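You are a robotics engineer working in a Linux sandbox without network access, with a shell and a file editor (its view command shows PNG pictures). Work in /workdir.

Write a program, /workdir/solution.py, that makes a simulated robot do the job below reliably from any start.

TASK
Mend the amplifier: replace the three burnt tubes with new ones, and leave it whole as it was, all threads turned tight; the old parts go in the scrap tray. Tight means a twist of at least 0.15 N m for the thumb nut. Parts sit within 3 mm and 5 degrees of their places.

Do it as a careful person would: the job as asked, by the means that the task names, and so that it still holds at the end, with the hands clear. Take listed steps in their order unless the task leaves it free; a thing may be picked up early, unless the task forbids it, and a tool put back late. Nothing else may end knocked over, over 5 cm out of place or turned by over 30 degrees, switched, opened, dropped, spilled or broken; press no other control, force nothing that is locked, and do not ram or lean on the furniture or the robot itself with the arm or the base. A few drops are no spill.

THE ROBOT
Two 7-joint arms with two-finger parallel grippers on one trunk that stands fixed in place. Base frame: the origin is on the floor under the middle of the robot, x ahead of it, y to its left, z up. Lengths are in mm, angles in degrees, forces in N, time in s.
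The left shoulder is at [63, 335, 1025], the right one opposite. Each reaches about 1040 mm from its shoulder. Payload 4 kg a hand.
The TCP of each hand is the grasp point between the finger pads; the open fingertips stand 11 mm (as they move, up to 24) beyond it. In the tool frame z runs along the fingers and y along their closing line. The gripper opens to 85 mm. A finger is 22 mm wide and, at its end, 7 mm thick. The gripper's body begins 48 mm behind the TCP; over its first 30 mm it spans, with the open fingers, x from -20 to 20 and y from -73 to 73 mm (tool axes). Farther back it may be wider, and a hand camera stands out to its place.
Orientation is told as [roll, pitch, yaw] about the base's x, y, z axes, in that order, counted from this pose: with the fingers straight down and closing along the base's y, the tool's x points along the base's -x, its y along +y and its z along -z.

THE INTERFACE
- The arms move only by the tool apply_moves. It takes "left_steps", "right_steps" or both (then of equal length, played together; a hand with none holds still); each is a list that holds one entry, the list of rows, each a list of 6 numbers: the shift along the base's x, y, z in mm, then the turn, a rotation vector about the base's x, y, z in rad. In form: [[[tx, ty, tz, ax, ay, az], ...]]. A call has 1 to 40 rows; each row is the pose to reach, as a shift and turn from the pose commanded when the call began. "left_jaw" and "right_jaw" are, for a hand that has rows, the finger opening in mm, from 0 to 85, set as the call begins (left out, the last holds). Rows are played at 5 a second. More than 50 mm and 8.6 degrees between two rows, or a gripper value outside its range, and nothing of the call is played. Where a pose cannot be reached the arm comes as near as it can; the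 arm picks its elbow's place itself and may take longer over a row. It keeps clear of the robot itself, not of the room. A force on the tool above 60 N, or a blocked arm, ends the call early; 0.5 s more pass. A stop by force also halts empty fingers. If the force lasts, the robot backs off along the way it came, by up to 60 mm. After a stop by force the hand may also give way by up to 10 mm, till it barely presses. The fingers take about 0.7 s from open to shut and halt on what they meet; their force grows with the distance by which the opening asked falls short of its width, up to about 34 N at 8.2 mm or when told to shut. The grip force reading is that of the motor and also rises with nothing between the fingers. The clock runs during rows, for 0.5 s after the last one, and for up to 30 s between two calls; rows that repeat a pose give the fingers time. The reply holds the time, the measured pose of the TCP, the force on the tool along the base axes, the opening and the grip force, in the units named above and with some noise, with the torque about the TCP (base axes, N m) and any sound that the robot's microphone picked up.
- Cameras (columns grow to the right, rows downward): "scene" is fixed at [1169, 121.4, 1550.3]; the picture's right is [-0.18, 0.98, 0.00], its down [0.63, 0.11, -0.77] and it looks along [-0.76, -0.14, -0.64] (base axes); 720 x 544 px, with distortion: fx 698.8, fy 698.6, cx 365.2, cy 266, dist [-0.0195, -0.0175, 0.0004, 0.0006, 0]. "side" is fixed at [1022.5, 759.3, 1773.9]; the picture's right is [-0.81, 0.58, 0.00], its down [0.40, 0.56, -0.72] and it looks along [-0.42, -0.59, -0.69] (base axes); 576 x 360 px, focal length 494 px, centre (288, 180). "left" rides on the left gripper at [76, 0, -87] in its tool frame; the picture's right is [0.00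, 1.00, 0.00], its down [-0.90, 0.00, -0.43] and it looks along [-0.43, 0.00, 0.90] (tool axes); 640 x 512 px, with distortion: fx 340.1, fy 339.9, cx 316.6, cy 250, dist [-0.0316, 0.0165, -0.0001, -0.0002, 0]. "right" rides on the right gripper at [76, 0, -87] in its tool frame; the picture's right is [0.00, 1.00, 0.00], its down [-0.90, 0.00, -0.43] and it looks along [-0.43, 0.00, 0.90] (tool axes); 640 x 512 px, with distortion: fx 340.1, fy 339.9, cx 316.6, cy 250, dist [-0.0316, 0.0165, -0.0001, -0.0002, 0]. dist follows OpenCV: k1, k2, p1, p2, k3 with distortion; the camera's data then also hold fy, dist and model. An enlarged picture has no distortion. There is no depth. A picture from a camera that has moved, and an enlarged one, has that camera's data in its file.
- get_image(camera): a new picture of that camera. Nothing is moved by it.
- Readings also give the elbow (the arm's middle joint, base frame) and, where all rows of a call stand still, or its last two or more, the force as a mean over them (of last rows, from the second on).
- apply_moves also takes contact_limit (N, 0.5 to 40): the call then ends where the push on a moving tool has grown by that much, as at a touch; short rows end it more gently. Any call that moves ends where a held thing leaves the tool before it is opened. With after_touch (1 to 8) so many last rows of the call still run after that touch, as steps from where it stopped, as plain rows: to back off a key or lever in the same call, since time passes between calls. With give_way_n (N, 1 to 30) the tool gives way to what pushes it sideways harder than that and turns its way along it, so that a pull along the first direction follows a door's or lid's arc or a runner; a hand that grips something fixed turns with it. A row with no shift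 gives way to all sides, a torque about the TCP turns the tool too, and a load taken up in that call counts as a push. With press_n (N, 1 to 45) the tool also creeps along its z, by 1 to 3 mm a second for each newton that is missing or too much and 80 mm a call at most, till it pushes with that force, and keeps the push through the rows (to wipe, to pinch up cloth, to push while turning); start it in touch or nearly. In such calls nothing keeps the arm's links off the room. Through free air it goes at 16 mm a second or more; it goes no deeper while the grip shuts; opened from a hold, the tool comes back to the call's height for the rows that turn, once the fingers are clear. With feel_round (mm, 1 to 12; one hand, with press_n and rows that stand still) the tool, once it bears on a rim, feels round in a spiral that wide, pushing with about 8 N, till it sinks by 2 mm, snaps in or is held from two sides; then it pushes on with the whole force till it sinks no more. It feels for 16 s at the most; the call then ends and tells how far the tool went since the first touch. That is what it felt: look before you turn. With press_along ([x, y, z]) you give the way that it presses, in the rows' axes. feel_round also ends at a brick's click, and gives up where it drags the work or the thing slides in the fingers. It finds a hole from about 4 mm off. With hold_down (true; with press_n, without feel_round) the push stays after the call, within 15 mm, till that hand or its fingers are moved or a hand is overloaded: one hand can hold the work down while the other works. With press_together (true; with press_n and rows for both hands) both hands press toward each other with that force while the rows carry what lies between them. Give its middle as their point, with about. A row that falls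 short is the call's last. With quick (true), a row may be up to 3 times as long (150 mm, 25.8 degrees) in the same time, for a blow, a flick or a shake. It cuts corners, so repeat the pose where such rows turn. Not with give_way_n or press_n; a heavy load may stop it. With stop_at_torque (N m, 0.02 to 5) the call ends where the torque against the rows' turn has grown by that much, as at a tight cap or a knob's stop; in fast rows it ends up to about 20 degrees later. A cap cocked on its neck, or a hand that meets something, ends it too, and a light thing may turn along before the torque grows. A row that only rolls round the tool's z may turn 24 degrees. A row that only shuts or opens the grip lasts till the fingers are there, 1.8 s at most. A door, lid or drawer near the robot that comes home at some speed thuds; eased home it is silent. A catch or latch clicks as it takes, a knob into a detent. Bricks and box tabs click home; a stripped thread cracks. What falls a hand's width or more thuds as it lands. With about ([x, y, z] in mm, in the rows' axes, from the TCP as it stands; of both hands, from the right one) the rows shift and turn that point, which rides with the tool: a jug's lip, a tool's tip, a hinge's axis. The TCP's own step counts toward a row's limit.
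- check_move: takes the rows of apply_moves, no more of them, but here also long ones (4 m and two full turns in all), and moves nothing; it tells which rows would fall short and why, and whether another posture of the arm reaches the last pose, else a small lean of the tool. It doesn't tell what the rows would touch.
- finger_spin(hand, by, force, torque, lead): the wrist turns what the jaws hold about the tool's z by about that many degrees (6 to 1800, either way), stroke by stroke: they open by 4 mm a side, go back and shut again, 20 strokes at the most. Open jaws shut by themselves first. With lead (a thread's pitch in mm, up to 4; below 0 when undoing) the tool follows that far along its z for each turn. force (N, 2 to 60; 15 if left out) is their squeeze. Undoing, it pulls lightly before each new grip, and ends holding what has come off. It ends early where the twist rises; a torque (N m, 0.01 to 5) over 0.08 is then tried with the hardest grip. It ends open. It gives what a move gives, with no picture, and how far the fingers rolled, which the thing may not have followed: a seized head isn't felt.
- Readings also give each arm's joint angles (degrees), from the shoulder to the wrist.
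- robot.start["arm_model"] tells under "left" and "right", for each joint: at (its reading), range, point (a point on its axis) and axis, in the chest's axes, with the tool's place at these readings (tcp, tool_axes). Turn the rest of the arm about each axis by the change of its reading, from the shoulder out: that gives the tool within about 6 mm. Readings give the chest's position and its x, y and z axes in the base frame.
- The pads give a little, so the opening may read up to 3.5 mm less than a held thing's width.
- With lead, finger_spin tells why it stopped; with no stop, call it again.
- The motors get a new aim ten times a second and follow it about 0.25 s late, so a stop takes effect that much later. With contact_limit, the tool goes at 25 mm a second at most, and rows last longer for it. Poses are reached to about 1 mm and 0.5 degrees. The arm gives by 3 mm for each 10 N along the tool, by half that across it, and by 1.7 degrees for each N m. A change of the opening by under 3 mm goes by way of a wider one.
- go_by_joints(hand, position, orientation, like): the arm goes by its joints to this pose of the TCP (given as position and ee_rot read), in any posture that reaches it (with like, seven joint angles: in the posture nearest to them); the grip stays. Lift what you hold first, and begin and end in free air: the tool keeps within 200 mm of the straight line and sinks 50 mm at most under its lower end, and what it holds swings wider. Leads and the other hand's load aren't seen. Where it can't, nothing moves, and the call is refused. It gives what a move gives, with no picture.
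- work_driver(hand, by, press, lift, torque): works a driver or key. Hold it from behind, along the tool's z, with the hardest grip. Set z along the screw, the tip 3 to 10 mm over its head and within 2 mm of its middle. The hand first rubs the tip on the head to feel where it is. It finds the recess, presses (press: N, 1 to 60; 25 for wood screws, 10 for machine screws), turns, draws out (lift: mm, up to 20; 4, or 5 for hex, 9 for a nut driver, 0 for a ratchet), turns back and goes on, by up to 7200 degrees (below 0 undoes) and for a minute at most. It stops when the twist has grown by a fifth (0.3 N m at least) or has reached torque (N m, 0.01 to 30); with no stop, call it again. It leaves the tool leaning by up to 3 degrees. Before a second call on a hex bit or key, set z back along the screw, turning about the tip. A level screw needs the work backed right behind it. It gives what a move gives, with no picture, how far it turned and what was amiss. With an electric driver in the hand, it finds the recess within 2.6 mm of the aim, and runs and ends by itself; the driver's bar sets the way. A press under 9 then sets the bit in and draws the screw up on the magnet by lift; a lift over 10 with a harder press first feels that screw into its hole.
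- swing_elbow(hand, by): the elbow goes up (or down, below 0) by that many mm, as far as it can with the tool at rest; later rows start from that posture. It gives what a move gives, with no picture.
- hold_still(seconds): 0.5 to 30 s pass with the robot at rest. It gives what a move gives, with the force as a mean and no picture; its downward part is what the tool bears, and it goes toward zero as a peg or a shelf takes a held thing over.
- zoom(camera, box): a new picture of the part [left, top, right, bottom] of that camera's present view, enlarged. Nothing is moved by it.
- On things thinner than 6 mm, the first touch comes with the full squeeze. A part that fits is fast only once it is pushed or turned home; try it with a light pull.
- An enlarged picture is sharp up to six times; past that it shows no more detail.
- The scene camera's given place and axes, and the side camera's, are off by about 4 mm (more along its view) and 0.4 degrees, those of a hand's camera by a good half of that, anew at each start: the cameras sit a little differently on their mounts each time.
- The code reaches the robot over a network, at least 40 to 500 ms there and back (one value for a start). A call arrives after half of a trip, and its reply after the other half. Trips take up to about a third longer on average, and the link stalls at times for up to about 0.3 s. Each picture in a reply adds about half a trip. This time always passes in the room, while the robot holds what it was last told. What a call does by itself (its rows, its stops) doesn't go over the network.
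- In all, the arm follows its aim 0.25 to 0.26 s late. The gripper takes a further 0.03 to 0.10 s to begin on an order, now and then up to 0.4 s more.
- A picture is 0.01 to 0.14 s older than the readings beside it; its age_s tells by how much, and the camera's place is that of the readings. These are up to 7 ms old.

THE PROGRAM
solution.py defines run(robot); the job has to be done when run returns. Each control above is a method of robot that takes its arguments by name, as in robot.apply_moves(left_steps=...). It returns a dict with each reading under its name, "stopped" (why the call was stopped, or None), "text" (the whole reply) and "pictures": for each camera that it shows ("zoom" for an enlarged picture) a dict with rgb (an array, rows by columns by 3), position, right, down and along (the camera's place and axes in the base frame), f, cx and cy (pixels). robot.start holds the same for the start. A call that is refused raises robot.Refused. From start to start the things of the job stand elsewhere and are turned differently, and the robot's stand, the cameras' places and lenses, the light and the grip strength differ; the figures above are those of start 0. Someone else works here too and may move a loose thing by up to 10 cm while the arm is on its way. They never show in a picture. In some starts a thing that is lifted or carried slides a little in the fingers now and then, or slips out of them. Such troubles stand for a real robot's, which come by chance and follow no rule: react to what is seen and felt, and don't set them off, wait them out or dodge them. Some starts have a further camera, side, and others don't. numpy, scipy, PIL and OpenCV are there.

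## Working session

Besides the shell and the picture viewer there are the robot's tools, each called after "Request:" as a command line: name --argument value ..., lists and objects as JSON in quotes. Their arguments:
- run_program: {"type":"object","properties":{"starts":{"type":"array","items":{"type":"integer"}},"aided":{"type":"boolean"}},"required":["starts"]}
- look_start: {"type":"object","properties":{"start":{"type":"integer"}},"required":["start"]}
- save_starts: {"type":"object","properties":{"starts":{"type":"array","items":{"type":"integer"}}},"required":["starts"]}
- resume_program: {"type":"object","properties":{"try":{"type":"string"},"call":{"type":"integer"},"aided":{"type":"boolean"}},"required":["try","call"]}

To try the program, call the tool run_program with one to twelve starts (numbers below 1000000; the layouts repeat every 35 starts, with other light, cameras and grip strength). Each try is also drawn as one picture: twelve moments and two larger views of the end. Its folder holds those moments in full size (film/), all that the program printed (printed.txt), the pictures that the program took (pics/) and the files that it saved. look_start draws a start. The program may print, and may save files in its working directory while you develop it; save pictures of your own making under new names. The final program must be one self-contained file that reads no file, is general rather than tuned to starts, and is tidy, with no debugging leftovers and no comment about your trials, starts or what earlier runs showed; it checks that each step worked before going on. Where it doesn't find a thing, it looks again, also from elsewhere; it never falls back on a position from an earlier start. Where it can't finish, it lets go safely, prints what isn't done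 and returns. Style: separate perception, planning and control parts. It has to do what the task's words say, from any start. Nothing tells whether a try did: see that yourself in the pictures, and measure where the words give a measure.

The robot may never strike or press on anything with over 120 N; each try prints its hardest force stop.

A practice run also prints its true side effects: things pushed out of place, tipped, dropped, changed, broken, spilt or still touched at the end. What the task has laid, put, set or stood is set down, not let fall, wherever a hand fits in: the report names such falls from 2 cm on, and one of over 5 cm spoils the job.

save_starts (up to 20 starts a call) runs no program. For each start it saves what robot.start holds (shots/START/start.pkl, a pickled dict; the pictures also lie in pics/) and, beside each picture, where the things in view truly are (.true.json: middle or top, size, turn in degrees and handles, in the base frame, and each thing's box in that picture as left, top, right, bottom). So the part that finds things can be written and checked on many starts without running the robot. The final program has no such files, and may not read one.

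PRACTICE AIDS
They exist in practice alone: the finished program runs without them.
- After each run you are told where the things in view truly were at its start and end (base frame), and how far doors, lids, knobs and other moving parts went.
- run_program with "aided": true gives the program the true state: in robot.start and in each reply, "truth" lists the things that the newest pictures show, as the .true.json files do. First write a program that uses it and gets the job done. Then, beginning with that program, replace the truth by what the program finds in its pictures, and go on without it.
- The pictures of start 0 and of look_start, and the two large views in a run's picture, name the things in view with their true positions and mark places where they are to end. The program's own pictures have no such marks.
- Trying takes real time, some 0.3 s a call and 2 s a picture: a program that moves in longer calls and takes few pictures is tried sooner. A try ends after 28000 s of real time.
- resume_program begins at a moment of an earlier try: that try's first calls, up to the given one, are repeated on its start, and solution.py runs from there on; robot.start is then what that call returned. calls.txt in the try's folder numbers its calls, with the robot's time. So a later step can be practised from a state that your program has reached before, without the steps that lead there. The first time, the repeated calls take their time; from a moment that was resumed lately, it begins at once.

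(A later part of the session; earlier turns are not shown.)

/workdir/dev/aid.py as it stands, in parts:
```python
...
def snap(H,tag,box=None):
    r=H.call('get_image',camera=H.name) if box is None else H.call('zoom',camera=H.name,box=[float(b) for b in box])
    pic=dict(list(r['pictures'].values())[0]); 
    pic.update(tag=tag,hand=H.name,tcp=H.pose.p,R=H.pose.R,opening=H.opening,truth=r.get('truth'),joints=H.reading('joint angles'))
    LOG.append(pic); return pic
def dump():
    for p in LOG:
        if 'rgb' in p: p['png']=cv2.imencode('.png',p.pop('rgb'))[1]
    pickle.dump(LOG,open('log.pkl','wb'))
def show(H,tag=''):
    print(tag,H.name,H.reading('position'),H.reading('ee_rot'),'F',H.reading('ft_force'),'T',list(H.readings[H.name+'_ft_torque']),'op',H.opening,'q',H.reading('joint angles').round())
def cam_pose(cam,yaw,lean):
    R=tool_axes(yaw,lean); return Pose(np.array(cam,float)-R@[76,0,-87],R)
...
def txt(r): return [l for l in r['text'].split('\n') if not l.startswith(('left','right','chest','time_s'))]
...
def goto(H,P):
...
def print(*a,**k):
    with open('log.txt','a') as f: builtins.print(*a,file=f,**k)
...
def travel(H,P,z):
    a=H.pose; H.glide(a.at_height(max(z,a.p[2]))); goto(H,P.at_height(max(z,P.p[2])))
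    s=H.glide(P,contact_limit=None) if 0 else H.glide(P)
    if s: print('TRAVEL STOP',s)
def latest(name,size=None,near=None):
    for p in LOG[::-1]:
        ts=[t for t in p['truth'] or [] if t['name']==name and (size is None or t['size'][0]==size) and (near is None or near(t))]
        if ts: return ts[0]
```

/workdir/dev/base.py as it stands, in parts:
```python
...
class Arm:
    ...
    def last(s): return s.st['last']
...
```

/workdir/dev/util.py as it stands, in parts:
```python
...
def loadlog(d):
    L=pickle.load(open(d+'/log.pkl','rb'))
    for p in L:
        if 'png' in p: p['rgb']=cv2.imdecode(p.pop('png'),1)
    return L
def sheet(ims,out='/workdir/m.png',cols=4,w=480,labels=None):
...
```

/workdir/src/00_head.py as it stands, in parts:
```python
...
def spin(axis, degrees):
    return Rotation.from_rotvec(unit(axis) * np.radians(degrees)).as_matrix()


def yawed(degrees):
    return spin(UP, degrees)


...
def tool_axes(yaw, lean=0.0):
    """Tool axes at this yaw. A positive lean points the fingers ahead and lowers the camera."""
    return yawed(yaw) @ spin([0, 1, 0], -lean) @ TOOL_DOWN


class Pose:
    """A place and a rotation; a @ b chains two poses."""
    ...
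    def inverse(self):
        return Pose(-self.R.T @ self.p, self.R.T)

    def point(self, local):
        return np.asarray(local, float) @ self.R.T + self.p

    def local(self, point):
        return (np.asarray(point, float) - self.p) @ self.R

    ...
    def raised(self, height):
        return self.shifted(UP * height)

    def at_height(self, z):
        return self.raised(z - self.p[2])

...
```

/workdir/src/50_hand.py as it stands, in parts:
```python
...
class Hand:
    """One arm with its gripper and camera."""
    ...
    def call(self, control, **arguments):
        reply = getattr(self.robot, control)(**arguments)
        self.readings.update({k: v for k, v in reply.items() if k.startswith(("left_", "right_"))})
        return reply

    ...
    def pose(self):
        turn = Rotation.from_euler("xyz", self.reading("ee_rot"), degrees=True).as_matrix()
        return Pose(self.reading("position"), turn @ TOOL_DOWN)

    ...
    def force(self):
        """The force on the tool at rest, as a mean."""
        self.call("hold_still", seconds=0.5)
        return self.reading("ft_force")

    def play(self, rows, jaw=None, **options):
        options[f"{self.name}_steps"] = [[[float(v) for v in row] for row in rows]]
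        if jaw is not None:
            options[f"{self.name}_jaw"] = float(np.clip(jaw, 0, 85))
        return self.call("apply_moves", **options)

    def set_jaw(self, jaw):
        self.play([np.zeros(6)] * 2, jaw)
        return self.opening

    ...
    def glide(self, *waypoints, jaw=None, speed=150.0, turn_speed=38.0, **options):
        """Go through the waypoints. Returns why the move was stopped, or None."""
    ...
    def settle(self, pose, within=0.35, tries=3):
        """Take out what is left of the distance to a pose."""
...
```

```bash
cd /workdir; f(){ sed -e 's/the force on the tool changed by as much as was asked.*got/TOUCH/' -e "s/the commanded pose now lies[^']*//" $1 | cut -c1-210; }; f runs/013_start17/log.txt | grep -v "^None\|^comfort\|burnt"; for s in 7 26 29 22; do echo == $s; f runs/013_start$s/log.txt | sed -n '/^grasp/,$p' | grep -v " pull\|^None" | tail -n 22; done
```

```text
 right [ 544.4 -146.4  970.8] [   0.3    0.4 -153.3] F [0.5 0.  0.4] T [-0.01, -0.02, -0.04] op 45.0 q [  5.  34. -28.  77.  17.  72.  -7.]
['fingers rolled: -910.0', 'strokes: 6'] 254.5
 right [ 544.5 -146.3  973.6] [ 0.9  0.  36.4] F [ 0.5  0.4 -0.3] T [0.01, -0.02, 0.01] op 35.5 q [ -9.  44. -58.  75.  36.  80. 169.]
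['fingers rolled: -720.0', 'strokes: 5'] 322.5
 right [ 544.3 -145.8  976.2] [ 0.4  0.3 36.2] F [-0.7 -0.8  0. ] T [-0.01, -0.01, 0.02] op 35.9 q [ -7.  42. -54.  75.  33.  79. 171.]
['fingers rolled: -540.0', 'strokes: 4', 'stopped: it has come off its thread and is still held'] 372.5
 right [ 544.2 -146.6  983.2] [ 0.1  0.8 36.1] F [ 0.6  0.1 -0.6] T [0.0, 0.02, 0.01] op 22.6 q [ -6.  41. -52.  74.  32.  81. 172.]
stopped in row 2 (right hand): TOUCH
nut down right [ 614. -373.  832.] [  0.3   0.3 173.1] F [-0.3 -0.5  0.5] T [-0.01, 0.0, -0.01] op 22.6 q [-19.  48. -26.  80.  24.  58. -20.]
[('thumb nut', [614.0, -369.0, 811.0], 65.0, 0)]
guard right [ 543.9 -148.1  947.7] [  0.2  14.7 -92.9] F [-0.1 -0.8  0. ] T [-0.16, 0.01, 0.02] op 52.0 q [-20.  43. -58.  86.  26.  62.  49.]
[('tube guard', [616.0, -149.0, 919.0], -93.0, 1)]
stopped in row 3 (right hand): TOUCH
guard down right [ 616.  -151.7  903.7] [  0.3  15.2 -92.9] F [ 0.1 -0.1  1. ] T [0.17, -0.06, -0.03] op 52.0 q [-15.  52. -54.  74.  29.  64.  53.]
[('tube guard', [615.0, -150.0, 894.0], -93.0, 0)]
tube right [548.  -66.  926.4] [  0.2 -11.5  87.5] F [-0.4 -0.1  0.5] T [0.0, -0.01, -0.02] op 28.6 q [   6.   39.  -29.   80.    9.   59. -125.]
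pulled right [548.1 -66.  946.2] [ -0.2 -12.1  87.1] F [ 0.1  0.  -0.1] T [0.0, 0.0, -0.01] op 28.6 q [   6.   37.  -30.   79.    8.   61. -125.]
stopped in row 4 (right hand): TOUCH
laid right [ 641.3 -478.4  855.5] [  0.1  43.  -96.9] F [ 0.2 -0.9  0.6] T [0.06, -0.01, -0.01] op 28.6 q [-41.  65. -22.  51. -19.  83. 116.]
[-0.5 -0.2 -1.4]
tube right [ 545.3 -111.5  922.9] [ -0.2 -12.1  86.9] F [ 1.8 -0.1  1. ] T [-0.06, -0.13, 0.03] op 26.6 q [  -0.   37.  -30.   85.    8.   57. -121.]
pulled right [ 545.7 -113.1  940.7] [  0.6 -12.1  87.3] F [ 0.3 -0.1 -0.1] T [-0.02, 0.0, 0.0] op 26.6 q [  -1.   36.  -30.   82.    7.   60. -120.]
stopped in row 4 (right hand): TOUCH
laid right [ 561.9 -464.4  851.8] [ -0.2  43.1 -96.9] F [ 0.6 -1.   0.1] T [0.0, 0.0, -0.01] op 26.6 q [-49.  57. -26.  73. -18.  72. 122.]
[-0.9  0.8 -2.8]
tube right [ 542.  -188.8  899.6] [ -0.1 -12.   87.1] F [ 0.4  0.2 -0.4] T [-0.02, -0.01, -0.01] op 20.9 q [ -10.   36.  -30.   91.    7.   53. -112.]
pulled right [ 541.6 -187.7  919.1] [  0.4 -11.9  87. ] F [-0.2 -0.2 -0.5] T [0.01, 0.04, -0.01] op 20.9 q [ -10.   35.  -31.   89.    7.   56. -112.]
stopped in row 4 (right hand): TOUCH
laid right [ 605.  -449.   840.9] [  0.   37.9 -96.9] F [0.6 0.6 0.7] T [-0.01, 0.0, -0.03] op 20.9 q [-42.  58. -25.  68. -15.  70. 116.]
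[ 0.   0.5 -4.2]
refused left [ 547.4  -78.5 1050. ] it found no way there; nothing moved
grasp left [628.2  47.6 885.6] [  0.  -12.  -92.8] F [0.3 0.  0.5] T [-0.01, -0.01, -0.02] op 26.7 q [  11.   51.  -22.   61.    6.   65. -114.]
in hand 30 (array([ 0.2, -0.9, -0.8]), 0)
off 0 3 stop [-0.   0.1  0. ] [ 2.1 -5.7 -2.1]
push 4 True [] [-0.   0.1 -0.1] [ 1.6 -4.8  0.1]
push 8 True [] [-0.   0.2  0. ] [ 2.  -5.2  0.8]
push 12 False [] [-0.1  0.2  0. ] [ 0.2 -4.5 11. ]
in (array([0.2, 0.1, 0.2]), 0)
 pull -0.1 [-0.1 -4.5  9.8]
 pull -0.1 [-0.3 -1.9  8.5]
 pull -0.1 [ 0.  -2.5  8.8]
 pull -0.1 [-0.2 -2.9  8.3]
 pull -0.1 [ 0.1 -3.8  5.9]
 pull -0.1 [ 0.2 -3.8  3.8]
 pull -0.1 [ 2.5 -5.5  2.8]
done (array([0.2, 0.1, 0.2]), 0)
grasp left [715.3 122.  876.1] [ -0.2 -11.9 -92.9] F [0.3 0.6 0.5] T [0.02, -0.01, -0.01] op 28.1 q [   8.   61.  -15.   39.    2.   78. -102.]
in hand 32 (array([-0.1,  0.1,  0.2]), 0)
off 0 3.5 stop [ 0.2  3.1 10.6] [-0.4  0.9  0.2]
['the left tool went since the first touch: [-0.9, -2.2, -10.4]', 'heard: snap', 'stopped in row 2 (left hand): it sank and bears again, or is held from two sides; the commanded pose is now the measured one'] 7
push 4 True [] [-0.2  0.5  0.1] [ 0.3 -0.4 -0.7]
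push 8 True [] [-0.2  0.5  0.1] [ 0.4 -0.3 -0.2]
push 12 True [] [-0.2  0.5  0.1] [-0.1 -1.1  0.5]
in (array([-0.1,  0.1,  0.2]), 0)
 pull 0.1 [ 0.1  0.  -2.2]
done (array([-0.1,  0.1,  0.2]), 0)
grasp left [507.8  85.3 849.3] [  0.3 -12.1 -92.7] F [-0.1  0.  -0.5] T [0.0, -0.02, 0.0] op 20.6 q [  13.   38.  -14.   95.   -4.   44. -108.]
in hand 21 (array([ 0., -0.,  0.]), 0)
off 0 3 stop [-0.2  1.6  1. ] [ 2.1 -5.   0.4]
push 4 True ['heard: snap'] [ 0.6  0.7 -0.3] [ 2.7 -4.7 -0.6]
push 8 True [] [ 0.6  0.8 -0.3] [ 2.5 -4.   0.6]
push 12 False [] [ 0.5  0.8 -0.4] [ 2.3 -4.4  8.1]
in (array([ 0., -0.,  0.]), 0)
 pull -0.4 [ 4.  -4.7  6.6]
 pull -0.4 [ 3.2 -5.4  6.1]
 pull -0.4 [ 3.9 -4.4  5.7]
 pull -0.4 [ 2.  -5.2  4.5]
 pull -0.4 [ 2.4 -4.5  4.1]
 pull -0.4 [ 1.2 -3.5  3.8]
 pull -0.4 [ 0.7 -4.9 -0.3]
done (array([ 0., -0.,  0.]), 0)
{'name': 'tube guard', 'centre': [615.0, -149.0, 894.0], 'size': [256.0, 52.0, 11.0], 'yaw': -93.0, 'tilt': 0, 'foot_top_z': [889.0, 900.0]}
stopped in row 5 (right hand): TOUCH
guard right [ 614.8 -151.9  901.9] [  0.7  15.3 -92.7] F [ 9.3 -0.7  3.6] T [0.08, 0.07, 0.1] op 51.9 q [ -5.  44. -29.  75.   6.  58.  69.]
over [  0.   0. 167.] -0.10364881714335894 1
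stopped in row 13 (right hand): TOUCH [ 0.   0.2 -1.6] [-1.1  0.1  0.9]
back [  0.   0. 138.] -0.10364881714335894 0
stopped in row 1 (right hand): TOUCH
nut right [ 614.  -365.2  829.1] [ -0.2  -0.1 173.4] F [-0.2  0.2  2. ] T [0.02, 0.0, -0.01] op 24.2 q [-5. 45. -2. 80.  1. 55. -4.]
over [  79.5 -226.3   11. ] 0
stopped in row 8 (right hand): TOUCH [-0.5  0.8 13.7] [0.1 0.7 0.5]
['fingers rolled: 0.0', 'strokes: 0', 'stopped: the jaws are shut, and hold nothing'] 883.0
 right [ 543.6 -145.2  983.7] [   0.2    0.4 -152.9] F [ 0.2 -0.1 -0.1] T [-0.03, -0.04, 0.0] op 0.0 q [ 14.  31. -11.  76.   6.  73.   2.]
[  79.5 -226.3   11. ] 65.0 0
== 7
off 0 1 stop [-1.6  1.4 10.4] [-1.  -0.1  0.2]
off 0 0 stop [ 0.6 -0.5  6.8] [ 1.8 -2.1 -1.2]
['the left tool went since the first touch: [-3.0, 1.0, 0.5]', 'stopped in row 2 (left hand): it sank and bears again, or is held from two sides; the commanded pose is now the measured one'] 829.3 [-2.3  0.7  3
push 4 True [] [-2.   0.7  3.8] [ 0.1 -0.2  0.2]
push 8 True [] [-1.9  0.9  3.8] [ 0.8 -0.5  0.7]
push 12 True [] [-1.5  0.8  4. ] [2.  2.4 0.3]
in (array([-0.5,  3.8,  4. ]), 3)
done (array([0.5, 3.7, 3. ]), 0)
{'name': 'tube guard', 'centre': [668.0, -138.0, 894.0], 'size': [256.0, 52.0, 11.0], 'yaw': -75.0, 'tilt': 0, 'foot_top_z': [889.0, 900.0]}
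stopped in row 6 (right hand): TOUCH
guard right [ 668.5 -141.   899.7] [  0.9  15.  -75. ] F [7.  2.2 0.6] T [-0.03, 0.06, 0.02] op 51.8 q [ -1.  55. -28.  53.   8.  74.  87.]
over [  0.9  -1.1 169. ] -0.1706129056820842 0
stopped in row 8 (right hand): TOUCH [ 0.8 -1.4 14.4] [0.  0.1 0.7]
['the right tool went since the first touch: [-2.9, 2.2, -6.2]', 'stopped in row 2 (right hand): it sank and bears again, or is held from two sides; the commanded pose is now the measured one'] [-2.3  1.8  8.1]
back [ -6.1   7.8 132. ] 0.8293870943179158 54
stopped in row 1 (right hand): TOUCH
nut right [ 610.3 -326.8  839.7] [  -1.2    0.3 -171.1] F [ 0.  -2.4  0.2] T [0.09, 0.09, 0.01] op 33.2 q [-2. 44. -3. 81.  1. 55.  8.]
over [ -16.8 -205.5   11. ] 0
stopped in row 11 (right hand): TOUCH [0.  0.  9.6] [ 0.1 -0.7  0.9]
['stops so far: 1, the hardest at 60 N', 'fingers rolled: 0.0', 'strokes: 0', 'stopped: the jaws are shut, and hold nothing'] 953.2
 right [ 597.  -105.9  979.6] [  -0.1    0.1 -142.8] F [-0.1  0.6 -0.1] T [0.04, 0.04, 0.01] op 0.0 q [ 18.  41. -10.  60.   6.  80.  11.]
[ -16.8 -205.5   11. ] 117.0 0
== 26
done (array([-0.2, -0.2,  0.2]), 0)
grasp left [622.6 356.7 848.8] [ -0.5 -12.1 -78.5] F [-0.5  0.1 -1.2] T [0.02, 0.02, 0.03] op 20.8 q [ -24.   48.  -27.   78.    9.   57. -101.]
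in hand 21 (array([-0.2,  0.2, -1. ]), 1)
off 0 3 stop [-0.4  1.9  5.1] [ 1.5 -2.8  2.1]
off 0 2 stop [-0.3 -0.1 -0.2] [ 1.9 -4.1 -0.2]
push 4 True [] [-0.3 -0.1 -0.2] [ 0.9 -4.9 -0.3]
push 8 True [] [-0.3  0.  -0.2] [ 0.9 -5.7  0.3]
push 12 False [] [-0.4  0.1 -0.3] [-2.2 -2.  11.2]
in (array([-0.2,  0.2,  0. ]), 0)
done (array([-0.2,  0.2,  0. ]), 0)
{'name': 'tube guard', 'centre': [675.0, -31.0, 894.0], 'size': [256.0, 52.0, 11.0], 'yaw': -78.0, 'tilt': 0, 'foot_top_z': [889.0, 900.0]}
stopped in row 5 (right hand): TOUCH
guard right [673.9 -30.2 900.5] [  0.4  15.1 -77.9] F [4.8 1.7 0.3] T [0.02, 0.01, 0.07] op 52.0 q [ 11.  60. -28.  41.   9.  78.  76.]
over [  0.9  -5.3 170. ] 0.1730797070828345 1
stopped in row 8 (right hand): TOUCH [ 0.6 -0.6 15.1] [-0.3  0.4  0.6]
['the right tool went since the first touch: [-1.5, 4.6, -19.0]', 'stopped in row 2 (right hand): it sank and bears again, or is held from two sides; the commanded pose is now the measured one'] [-0.2  4.3 -4. 
back [ -0.2  -1.  138. ] 0.1730797070828345 0
nut right [604.  -45.8 975.9] [  -0.1    0.2 -178. ] F [-0.4 -0.2 -0.2] T [0.03, -0.01, -0.01] op 0.2 q [ 27.  46.  -2.  51.   1.  84. -26.]
over [ 24.5  82.7 157. ] 0
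['fingers rolled: 0.0', 'strokes: 0', 'stopped: the jaws are shut, and hold nothing'] 1133.4
 right [605.4 -44.7 970.9] [   0.1   -0.3 -138.1] F [-0.5  0.8 -0.1] T [0.01, -0.01, 0.0] op 0.2 q [24. 47. -9. 50.  7. 84. 11.]
[ 24.5  82.7 157. ] 82.0 0
== 29
grasp left [544.6 174.6 849.5] [  0.1 -12.5 -94.4] F [ 0.8  0.  -0.7] T [-0.03, 0.0, 0.0] op 20.7 q [  -8.   42.  -30.   92.    9.   48. -106.]
in hand 21 (array([ 1., -0.,  0.]), 0)
off 0 3 stop [0.2 2.8 6.4] [0.4 0.4 0.4]
off 0 2 stop [-0.6 -0.2 -0.4] [-1.4 -2.7 -0.9]
push 4 True [] [-0.6 -0.2 -0.4] [-1.5 -2.2  1.8]
push 8 True [] [-0.6 -0.2 -0.4] [-1.6 -1.8  0.2]
push 12 True [] [-0.6 -0.2 -0.4] [-2.5 -2.7  0.4]
in (array([-0. , -0.1,  0. ]), 0)
done (array([-0. , -0.1,  0. ]), 0)
{'name': 'tube guard', 'centre': [612.0, -4.0, 894.0], 'size': [256.0, 52.0, 11.0], 'yaw': -94.0, 'tilt': 0, 'foot_top_z': [889.0, 900.0]}
stopped in row 5 (right hand): TOUCH
guard right [611.4  -9.3 894.2] [  0.6  14.5 -94. ] F [ 3.3 -0.1  0.1] T [-0.08, 0.0, 0.02] op 51.7 q [ 12.  49. -27.  66.  10.  60.  53.]
over [ -0.4   5.  177. ] -0.7338691456492725 1
stopped in row 10 (right hand): TOUCH [-0.6  0.6  7.6] [-0.1 -1.1  0. ]
['the right tool went since the first touch: [-0.3, -4.2, -18.9]', 'stopped in row 2 (right hand): it sank and bears again, or is held from two sides; the commanded pose is now the measured one'] [ -0.2  -3.2 -
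back [  0.   0. 138.] 0.2661308543507275 0
stopped in row 1 (right hand): TOUCH
nut right [526.2  -2.3 974. ] [  -0.3    0.  -173.8] F [0.2 1.3 0.1] T [-0.02, 0.01, -0.06] op 0.1 q [ 32.  39.  -5.  64.   3.  77. -31.]
over [  11.   726.8 -789. ] 90
['fingers rolled: 0.0', 'strokes: 0', 'stopped: the jaws are shut, and hold nothing'] 958.6
 right [540.8   2.5 970. ] [   0.    -0.2 -154.3] F [ 0.2  0.  -0.8] T [0.03, 0.03, -0.01] op 0.1 q [ 30.  42.  -9.  60.   6.  79. -13.]
[  11.   726.8 -789. ] -142.0 90
== 22
done (array([-0.8, -0.3,  0.2]), 0)
grasp left [527.9 285.6 849.7] [ -0.3 -12.  -83. ] F [ 0.6  0.4 -1. ] T [0.03, -0.04, -0.01] op 20.4 q [ -21.   38.  -28.   99.    7.   45. -104.]
in hand 21 (array([ 1. , -0.4,  0. ]), 0)
off 0 3 stop [0.5 3.3 6.4] [-0.9  0.1  1. ]
off 0 2 stop [-0.4 -0.2 -0.3] [ 2.5 -5.8 -1.5]
push 4 True [] [-0.5 -0.1 -0.3] [-0.2 -3.9  0.1]
push 8 True [] [-0.4  0.  -0.3] [-0.4 -3.6  0.7]
push 12 True [] [-0.3 -0.2 -0.3] [ 1.  -4.3  0.6]
in (array([-0. , -0.3,  0. ]), 0)
done (array([-0. , -0.3,  0. ]), 0)
{'name': 'tube guard', 'centre': [601.0, -8.0, 894.0], 'size': [256.0, 52.0, 11.0], 'yaw': -83.0, 'tilt': 0, 'foot_top_z': [889.0, 900.0]}
guard right [601.1 -10.4 903.6] [  0.2  15.1 -82.7] F [ 0.   0.5 -0.5] T [-0.15, 0.02, 0.01] op 51.9 q [ 10.  50. -30.  63.   9.  65.  65.]
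over [  0.   0. 166.] -0.1706129056820842 0
stopped in row 13 (right hand): TOUCH [ 0.2 -0.3 -0.2] [-1.1 -0.5  0.2]
back [  0.   0. 138.] -0.1706129056820842 0
stopped in row 1 (right hand): TOUCH
nut right [ 584.9 -204.8  829.4] [  -0.3   -0.1 -177.9] F [0.2 0.  0.3] T [-0.01, -0.01, 0.01] op 22.1 q [ 11.  44.  -3.  84.   2.  53. -13.]
over [  35.1 -177.8   11. ] 0
stopped in row 9 (right hand): TOUCH [-0.3  0.  13.8] [0.9 0.3 0. ]
['stops so far: 1, the hardest at 60 N', 'fingers rolled: 0.0', 'strokes: 0', 'stopped: the jaws are shut, and hold nothing'] 933.5
 right [528.8 -15.9 983.8] [   0.1   -0.1 -142.8] F [-0.9  0.4 -0.3] T [0.0, 0.03, -0.03] op 0.0 q [ 28.  38. -12.  64.   8.  79.  -2.]
[  35.1 -177.8   11. ] 74.0 0
```

```bash
cd /workdir && f(){ sed -e 's/the force on the tool changed by as much as was asked.*got/TOUCH/' -e "s/the commanded pose now lies[^']*//" $1 | cut -c1-170; }; for s in 25 26 29; do echo == $s; f runs/013_start$s/log.txt | sed -n '5,16p'; done; echo == 7; f runs/013_start7/log.txt | grep -n "STOP\|refused\|skip\|MOVED\|LOST\|in hand"; for s in 1 4 22 25 26 29; do echo == $s; f runs/013_start$s/log.txt | grep "STOP\|refused\|skip\|MOVED\|LOST\|in hand\|^over\|^back"; done;  f runs/013_start25/log.txt | tail -n 12; python3 -c "
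import sys; sys.path.insert(0,'dev')
from util import *
ims=[];lab=[]
for s in (25,26,29):
    L=loadlog(f'runs/013_start{s}')
    for p in L:
        if p['tag'] in('nutheld','guard1','guarddown','guardback','nutover'): ims.append(p['rgb']);lab.append(str(s)+p['tag'])
sheet(ims,cols=7,w=280,labels=lab)
"
```

```text
== 25
 right [533.9 -18.7 975.6] [-0.7 -0.1 32.5] F [-0.1 -0.3  0. ] T [0.01, 0.01, 0.0] op 36.2 q [ 13.  46. -46.  64.  32.  83. 159.]
['fingers rolled: -540.0', 'strokes: 4', 'stopped: it has come off its thread and is still held'] 382.9
 right [534.  -17.9 981.7] [-0.4  0.  32.5] F [-1.  -1.1  0.7] T [-0.02, 0.0, -0.04] op 23.0 q [ 13.  45. -46.  62.  31.  84. 159.]
stopped in row 2 (right hand): TOUCH
nut down right [ 559.  -238.   831.3] [  0.2   0.2 178.2] F [-0.4 -0.1  1.3] T [0.02, 0.01, -0.01] op 23.0 q [ -6.  43. -27.  90.  24.  52. -32.]
[('thumb nut', [559.0, -234.0, 811.0], 69.0, 0)]
guard right [533.6 -20.1 948.4] [ -0.2  15.  -86.9] F [0.1 0.2 0. ] T [-0.1, -0.04, 0.03] op 51.8 q [ -2.  47. -57.  76.  28.  65.  42.]
[('tube guard', [605.0, -15.0, 918.0], -87.0, 0)]
stopped in row 2 (right hand): TOUCH
guard down right [605.  -16.8 911.6] [  0.1  14.8 -86.8] F [ 0.4  0.1 -1.4] T [0.01, 0.01, -0.01] op 51.8 q [  1.  56. -53.  63.  32.  69.  48.]
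[('tube guard', [605.0, -15.0, 894.0], -87.0, 0)]
None
== 26
 right [604.4 -45.1 975. ] [ 0.1 -0.1 20.8] F [-0.6  0.2 -0.5] T [-0.01, 0.0, -0.05] op 36.0 q [ 14.  50. -38.  50.  28.  87. 159.]
['fingers rolled: -720.0', 'strokes: 5'] 432.0
 right [604.  -45.5 977.1] [ 0.2  0.2 20.2] F [-0.2 -0.2 -0.1] T [0.02, -0.01, 0.01] op 34.9 q [ 14.  50. -37.  49.  27.  88. 159.]
['fingers rolled: -295.0', 'strokes: 6', 'stopped: it turns too hard, or the strokes slip, at about 0.55 N m'] 489.5
 right [604.5 -44.9 978.2] [  0.    0.2 -73.5] F [-0.1  0.4 -0.7] T [-0.01, -0.02, 0.01] op 34.9 q [ 20.  47. -18.  49.  13.  85.  72.]
stopped in row 2 (right hand): TOUCH
nut down right [ 614.8 -258.6  827. ] [   0.    -0.2 -177.8] F [-0.1  0.6  0.1] T [0.01, 0.01, -0.03] op 34.9 q [ 9. 46.  3. 79. -3. 55. -3.]
[('thumb nut', [605.0, -45.0, 957.0], 89.0, 0)]
guard right [606.1 -47.5 948.4] [  0.   15.1 -78.3] F [ 0.1 -0.1 -0.2] T [0.08, 0.0, -0.01] op 52.0 q [  9.  47. -24.  60.   3.  73.  75.]
[('tube guard', [675.0, -31.0, 915.0], -78.0, 1)]
stopped in row 3 (right hand): TOUCH
guard down right [675.7 -33.2 907.3] [  0.1  14.9 -78.1] F [0.1 0.4 2. ] T [-0.25, -0.12, -0.01] op 52.0 q [ 13.  60. -22.  39.   5.  80.  78.]
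== 29
 right [542.1   0.1 974.9] [-0.1 -0.3 35.5] F [ 0.2 -0.1 -0.6] T [-0.01, -0.03, 0.01] op 36.5 q [ 16.  48. -45.  59.  32.  84. 162.]
['fingers rolled: -552.0', 'strokes: 7', 'stopped: it turns too hard, or the strokes slip, at about 0.42 N m'] 394.2
 right [540.8   0.7 976.5] [  0.2   0.2 -97.4] F [0.5 0.2 0. ] T [-0.03, 0.01, -0.03] op 36.2 q [ 27.  42. -16.  60.  11.  80.  42.]
stopped in row 2 (right hand): TOUCH
nut down right [ 563.6 -202.5  826.7] [   0.     0.  -174.1] F [0.4 0.2 0.7] T [-0.01, 0.0, 0.03] op 36.2 q [15. 42.  1. 89. -1. 50. -7.]
[('thumb nut', [541.0, 1.0, 957.0], -77.0, 0)]
guard right [541.1  -1.7 948. ] [ -0.2  15.1 -94.3] F [-0.8  0.4  0.5] T [0.07, -0.03, 0.02] op 52.0 q [ 15.  38. -22.  76.   2.  59.  53.]
[('tube guard', [613.0, -3.0, 918.0], -94.0, 0)]
stopped in row 3 (right hand): TOUCH
guard down right [612.8  -7.1 903.9] [  0.2  15.3 -94.5] F [-0.9 -0.1 -1. ] T [0.16, -0.02, 0.01] op 52.0 q [ 14.  48. -21.  64.   3.  61.  57.]
[('tube guard', [613.0, -4.0, 894.0], -95.0, 0)]
None
== 7
45:refused left [ 588.6  -39.  1050. ] it found no way there; nothing moved
46:refused left [ 745.6   39.8 1020. ] it found no way there; nothing moved
48:in hand 30 None
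49:LOST [('tube', [701.0, 288.0, 839.0], -135.0, 0), ('tube', [747.0, 38.0, 837.0], -97.0, 0), ('tube', [589.0, 67.0, 826.0], 21.0, 0), ('tube', [607.0, -187.0, 879.0], -83.
51:in hand 32 (array([-0.8, -0.3,  0.2]), 0)
67:refused left [ 601.7 -144.1 1045. ] it found no way there; nothing moved
68:in hand 21 (array([ 0.3,  2.7, -1. ]), 1)
== 1
in hand 30 (array([-1.1, -0. ,  0.2]), 1)
in hand 32 (array([-0.2, -1. , -0.8]), 0)
in hand 21 (array([ 0.1,  0. , -1. ]), 0)
over [ -1.  -0. 165.] 0.1746800897513907 1
back [  1.   0. 138.] 0.1746800897513907 0
over [  18.7 -224.9   11. ] 0
== 4
in hand 30 (array([-0.8,  0.2, -0.8]), 0)
in hand 32 (array([-0.7, -0.6,  0.2]), 0)
refused left [ 740.8  110.3 1020. ] it found no way there; nothing moved
in hand 21 (array([ 0.4, -0.2,  0. ]), 0)
over [ -1.    0.1 166. ] -0.12890458447735398 10
back [ -1.1  -0.9 138. ] -0.12890458447735398 0
over [ -25.3 -225.6   11. ] 180
== 22
in hand 30 (array([-0.5,  0.3,  0.2]), 1)
in hand 32 (array([ 0.2, -0.4,  0.2]), 0)
in hand 21 (array([ 1. , -0.4,  0. ]), 0)
over [  0.   0. 166.] -0.1706129056820842 0
back [  0.   0. 138.] -0.1706129056820842 0
over [  35.1 -177.8   11. ] 0
== 25
in hand 30 (array([-0.1,  1.1,  1.2]), 1)
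in hand 32 (array([ 0.1, -0.9, -0.8]), 0)
in hand 21 (array([-0., -0.,  0.]), 0)
over [  0.2   3.  166. ] 0.0950959319648561 0
back [ -0.1  -1.  138. ] 0.0950959319648561 0
over [  1.1   1.9 181. ] 90
== 26
in hand 30 (array([-0.5,  0.9,  0.2]), 1)
in hand 32 (array([-0.4, -1.2, -0.8]), 0)
in hand 21 (array([-0.2,  0.2, -1. ]), 1)
over [  0.9  -5.3 170. ] 0.1730797070828345 1
back [ -0.2  -1.  138. ] 0.1730797070828345 0
over [ 24.5  82.7 157. ] 0
== 29
refused left [ 699.2   19.3 1020. ] it found no way there; nothing moved
in hand 30 (array([0.2, 1.1, 1.2]), 1)
in hand 32 (array([-0. , -0.8, -0.8]), 0)
in hand 21 (array([ 1., -0.,  0.]), 0)
over [ -0.4   5.  177. ] -0.7338691456492725 1
back [  0.   0. 138.] 0.2661308543507275 0
over [  11.   726.8 -789. ] 90
guard right [605.2 -19.9 902.1] [  0.7  15.1 -86.6] F [6.3 1.1 0. ] T [-0.04, 0.02, -0.18] op 51.8 q [  8.  50. -31.  66.  11.  62.  60.]
over [  0.2   3.  166. ] 0.0950959319648561 0
stopped in row 6 (right hand): TOUCH [-0.1 -0.8 17.5] [-0.2 -0.3  0.6]
['the right tool went since the first touch: [0.7, -2.9, -19.0]', 'stopped in row 2 (right hand): it sank and bears again, or is held from two sides; the commanded pose i
back [ -0.1  -1.  138. ] 0.0950959319648561 0
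stopped in row 1 (right hand): TOUCH
nut right [ 559.5 -233.   828.3] [  0.2   0.  178.5] F [0.6 2.  8. ] T [0.09, 0.02, 0.0] op 14.1 q [  8.  41.  -6.  91.   5.  49. -17.]
over [  1.1   1.9 181. ] 90
stopped in row 9 (right hand): TOUCH [ 0.   0.1 14.3] [-0.3  0.1 -1.6]
['fingers rolled: 170.0', 'strokes: 2', 'stopped: the grip shut on nothing'] 963.8
 right [533.  -19.6 983.9] [   0.    0. -137.] F [-0.5  0.1  0.9] T [-0.03, 0.01, 0.0] op 0.0 q [ 26.  39. -15.  64.  10.  79.   4.]
[ -9.3 -24.6 151. ] 148.0 0
```

View /workdir/m.png

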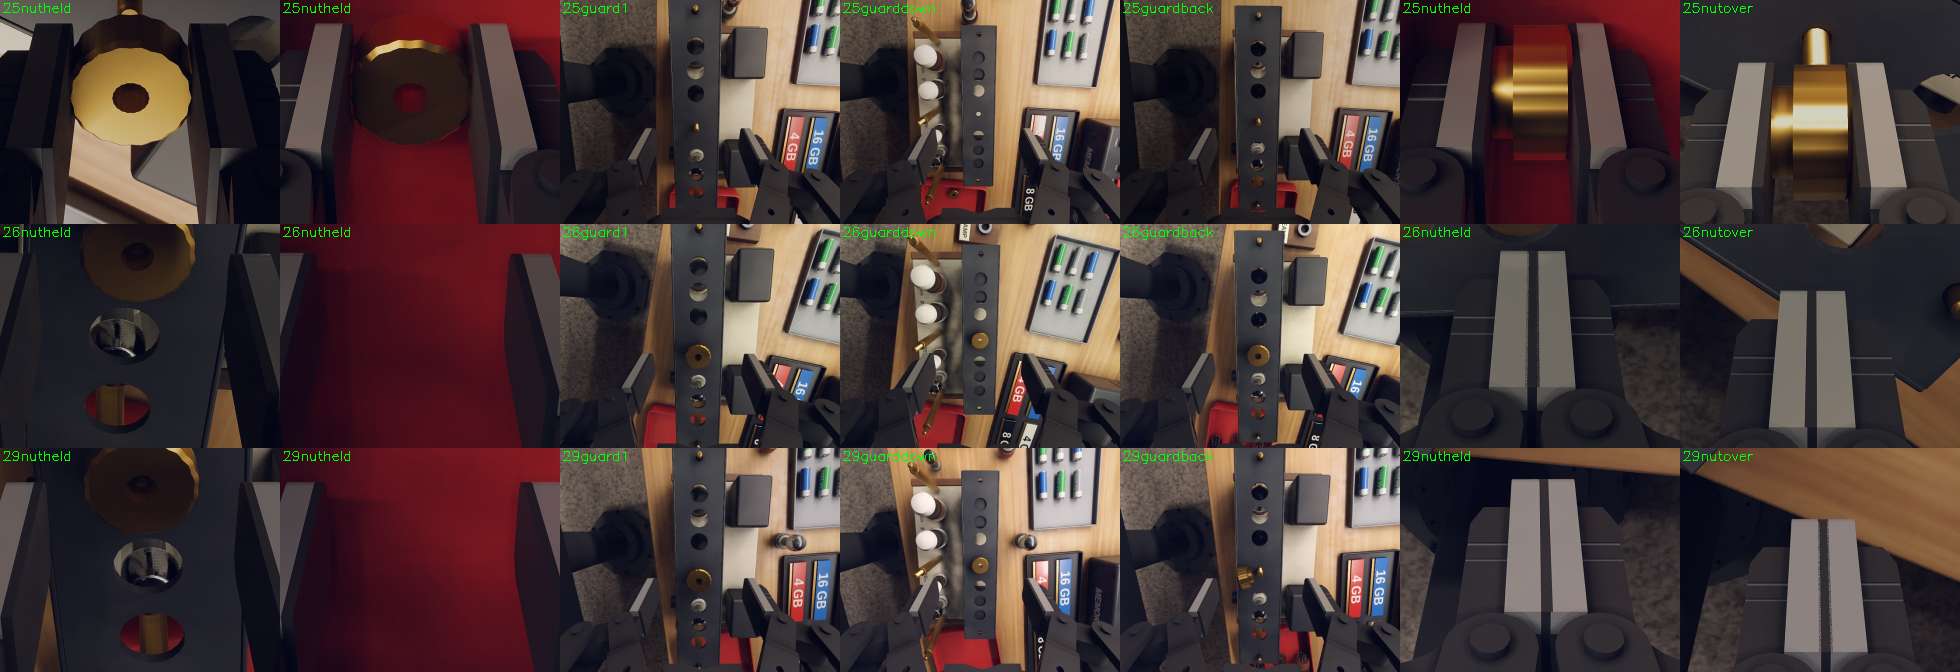

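```bash
cd /workdir && cat > dev/s1.py <<'EOF'
import sys,glob; sys.path.insert(0,'dev')
from util import *
ims=[];lab=[]
for d in sorted(glob.glob('runs/013_*'))+sorted(glob.glob('runs/012_*')):
    L=loadlog(d); last={}
    for i,p in enumerate(L):
        for t in p['truth'] or []:
            if t['name'] in('scrap tray','tube holder','headphone amplifier') or (t['name']=='tube' and t['centre'][2]<860 and p['tag'] in('scan','scanz','over','guard','tube','pre','sockets')):
                k=(t['name'],t['size'][0]); c=np.array(t['centre'])
                if k in last and np.linalg.norm(c-last[k])>3: print(d[-10:],i,p['tag'],k,last[k],c)
                last[k]=c
    if '013' in d:
        H=[p for p in L if p['tag']=='burntheld']
        for a,b in zip(H[::2],H[1::2]):
            o=[]
            for p in (a,b):
                t=min([t for t in p['truth'] if t['name']=='burnt tube'],key=lambda t:np.linalg.norm(t['centre']-p['tcp']))
                o.append((t['centre']-p['tcp'])@p['R'])
            print(d[-8:],'burnt',t['size'][0],(o[1]-o[0]).round(1),t['tilt'],end=' | ')
        print()
EOF
python3 dev/s1.py
```

```text
013_start1 37 nutdown ('scrap tray', 170.0) [ 581. -261.  815.] [ 582. -257.  815.]
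013_start1 78 nutheld ('scrap tray', 170.0) [ 582. -257.  815.] [ 580. -262.  815.]
3_start1 burnt 32.0 [-0.9  0.2  0.5] 55 | 3_start1 burnt 30.0 [ 1.  -0.1  0.3] 55 | 3_start1 burnt 21.0 [1.1 0.1 0.4] 50 | 
13_start17 36 nutdown ('scrap tray', 170.0) [ 608. -425.  815.] [ 609. -421.  815.]
_start17 burnt 32.0 [-0.2  0.1 -0.2] 54 | _start17 burnt 30.0 [-0.   0.1 -0.3] 55 | _start17 burnt 21.0 [-0.  -0.5  0.6] 50 | 
13_start22 77 nutheld ('scrap tray', 170.0) [ 586. -257.  815.] [ 590. -251.  815.]
_start22 burnt 32.0 [-0.2  0.7 -0.1] 55 | _start22 burnt 30.0 [-0.7  0.2  0.5] 55 | _start22 burnt 21.0 [-0.2  0.3  0.6] 50 | 
13_start25 37 nutdown ('scrap tray', 170.0) [ 558. -291.  815.] [ 558. -286.  815.]
13_start25 78 nutheld ('scrap tray', 170.0) [ 558. -286.  815.] [ 562. -292.  815.]
_start25 burnt 32.0 [-0.2  0.1  0.5] 55 | _start25 burnt 30.0 [-0.2 -0.4  0.4] 55 | _start25 burnt 21.0 [ 1.2 -0.7 -0.8] 50 | 
13_start26 37 nutdown ('scrap tray', 170.0) [ 616. -312.  815.] [ 616. -307.  815.]
13_start26 78 nutheld ('headphone amplifier', 270.0) [628. -40. 880.] [636.  43. 880.]
_start26 burnt 32.0 [-0.1 -0.3 -0.3] 55 | _start26 burnt 30.0 [ 0.1 -0.9 -0.3] 55 | _start26 burnt 21.0 [0.3 0.1 0.3] 50 | 
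13_start29 34 nutdown ('scrap tray', 170.0) [ 568. -254.  815.] [ 568. -250.  815.]
13_start29 75 nutheld ('headphone amplifier', 270.0) [565.  -1. 880.] [551. 156. 880.]
_start29 burnt 32.0 [ 1.2 -0.2 -0.1] 55 | _start29 burnt 30.0 [ 0.9  0.3 -0. ] 55 | _start29 burnt 21.0 [-0.3  0.6 -0.3] 50 | 
013_start4 35 nutdown ('scrap tray', 170.0) [ 568. -362.  815.] [ 568. -358.  815.]
013_start4 76 nutheld ('scrap tray', 170.0) [ 568. -358.  815.] [ 568. -350.  815.]
3_start4 burnt 32.0 [ 0.4 -0.4 -0.5] 55 | 3_start4 burnt 30.0 [ 0.  -0.4  0.4] 55 | 3_start4 burnt 21.0 [ 1.4 -0.6 -0.3] 50 | 
013_start7 34 nutdown ('scrap tray', 170.0) [ 612. -358.  815.] [ 611. -354.  815.]
013_start7 64 held1 ('headphone amplifier', 270.0) [ 620. -103.  880.] [ 623. -152.  880.]
013_start7 64 held1 ('scrap tray', 170.0) [ 611. -354.  815.] [ 618. -382.  815.]
3_start7 burnt 32.0 [ 0.4 -0.4  0.3] 55 | 3_start7 burnt 30.0 [-0.   0.1  0.5] 55 | 3_start7 burnt 21.0 [0.1 0.4 0.5] 50 | 
```

```bash
cd /workdir && cat > dev/c6.py <<'EOF'
def run(robot):
    rd=dict(robot.start); L=Hand(robot,'left',rd); R=Hand(robot,'right',rd)
    PL,PR=Pose([350,450,1150],tool_axes(50)),Pose([380,-420,1130],tool_axes(-50))
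    try:
        L.glide(L.pose.at_height(1170)); goto(L,PL)
        R.glide(R.pose.at_height(1170));goto(R,cam_pose([400,-100,1230],20,10)); snap(R,'over')
        t=latest('thumb nut');A=Pose(np.r_[t['centre'][:2],800],yawed(latest('tube guard')['yaw']+90));ay=A.yaw
        V={(605,-45):(0,0,0),(541,1):(1.5,0,0),(564,-88):(0,4,0),(544,-146):(0,8,0),(534,-18):(3,0,0),(529,-16):(0,0,1)}
        off,tilt,rel=min(V.items(),key=lambda kv:np.hypot(*(np.array(kv[0])-A.p[:2])))[1];print('variant',off,tilt,rel)
        P=Pose(A.point([0,0,170]),tool_axes(ay-150))
        R.set_jaw(45);travel(R,P.raised(40),1010);R.glide(P);R.settle(P);show(R)
        def nut(tag):
            snap(R,tag,[250,250,390,362]);t=latest('thumb nut');print(tag,A.local(t['centre']),t['yaw'],t['tilt'])
        for i in range(6):
            r=R.call('finger_spin',hand='right',by=-1800,force=20,lead=-1.0);print(txt(r),r['time_s']);show(R);nut('un')
            if r['stopped'] and 'come off' in r['stopped']: break
            if r['stopped']:
                R.set_jaw(0);print('pull',R.glide(R.pose.raised(8),speed=10,contact_limit=4),R.force());show(R);nut('pull')
                if R.force()[2]>-2: break
        R.glide(R.pose.raised(20),speed=40);nut('held')
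        Q=Pose(A.point([0,0,144]).tolist(),np.eye(3));P2=Pose(Q.p+[off,0,0],spin([0,1,0],tilt))@Q.inverse()@P
        R.glide(P2.raised(24));R.settle(P2.raised(24));nut('over')
        print(R.glide(P2,speed=10,contact_limit=3),R.pose.p-P2.p,R.force());nut('on')
        if R.pose.p[2]-P2.p[2]>13.5:
            r=R.play([np.zeros(6)]*2,press_n=6,feel_round=4,press_along=[0,0,-1]);print(txt(r),R.pose.p-P2.p,R.force());nut('felt')
        if rel: R.set_jaw(35);nut('released')
        for i in range(6):
            r=R.call('finger_spin',hand='right',by=1800,force=20,lead=1.0,torque=0.25);print(txt(r),r['time_s']);show(R);nut('spin')
            if r['stopped']: break
        R.set_jaw(0);R.force();show(R,'gripped')
        for k in range(3):
            r=R.play([[0,0,0,0,0,-np.radians(a)] for a in np.arange(1,11)*1.5],stop_at_torque=0.3);print(txt(r));R.force();show(R,'twist');nut('tw')
            if r['stopped']: break
        R.set_jaw(45);R.glide(R.pose.raised(80));snap(R,'end')
    except Exception as e:
        import traceback;print(traceback.format_exc())
    finally: dump()
EOF
cat src/00_head.py src/40_kin.py src/50_hand.py dev/aid.py dev/c6.py > solution.py; python3 -m py_compile solution.py
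```

```text
(no output)
```

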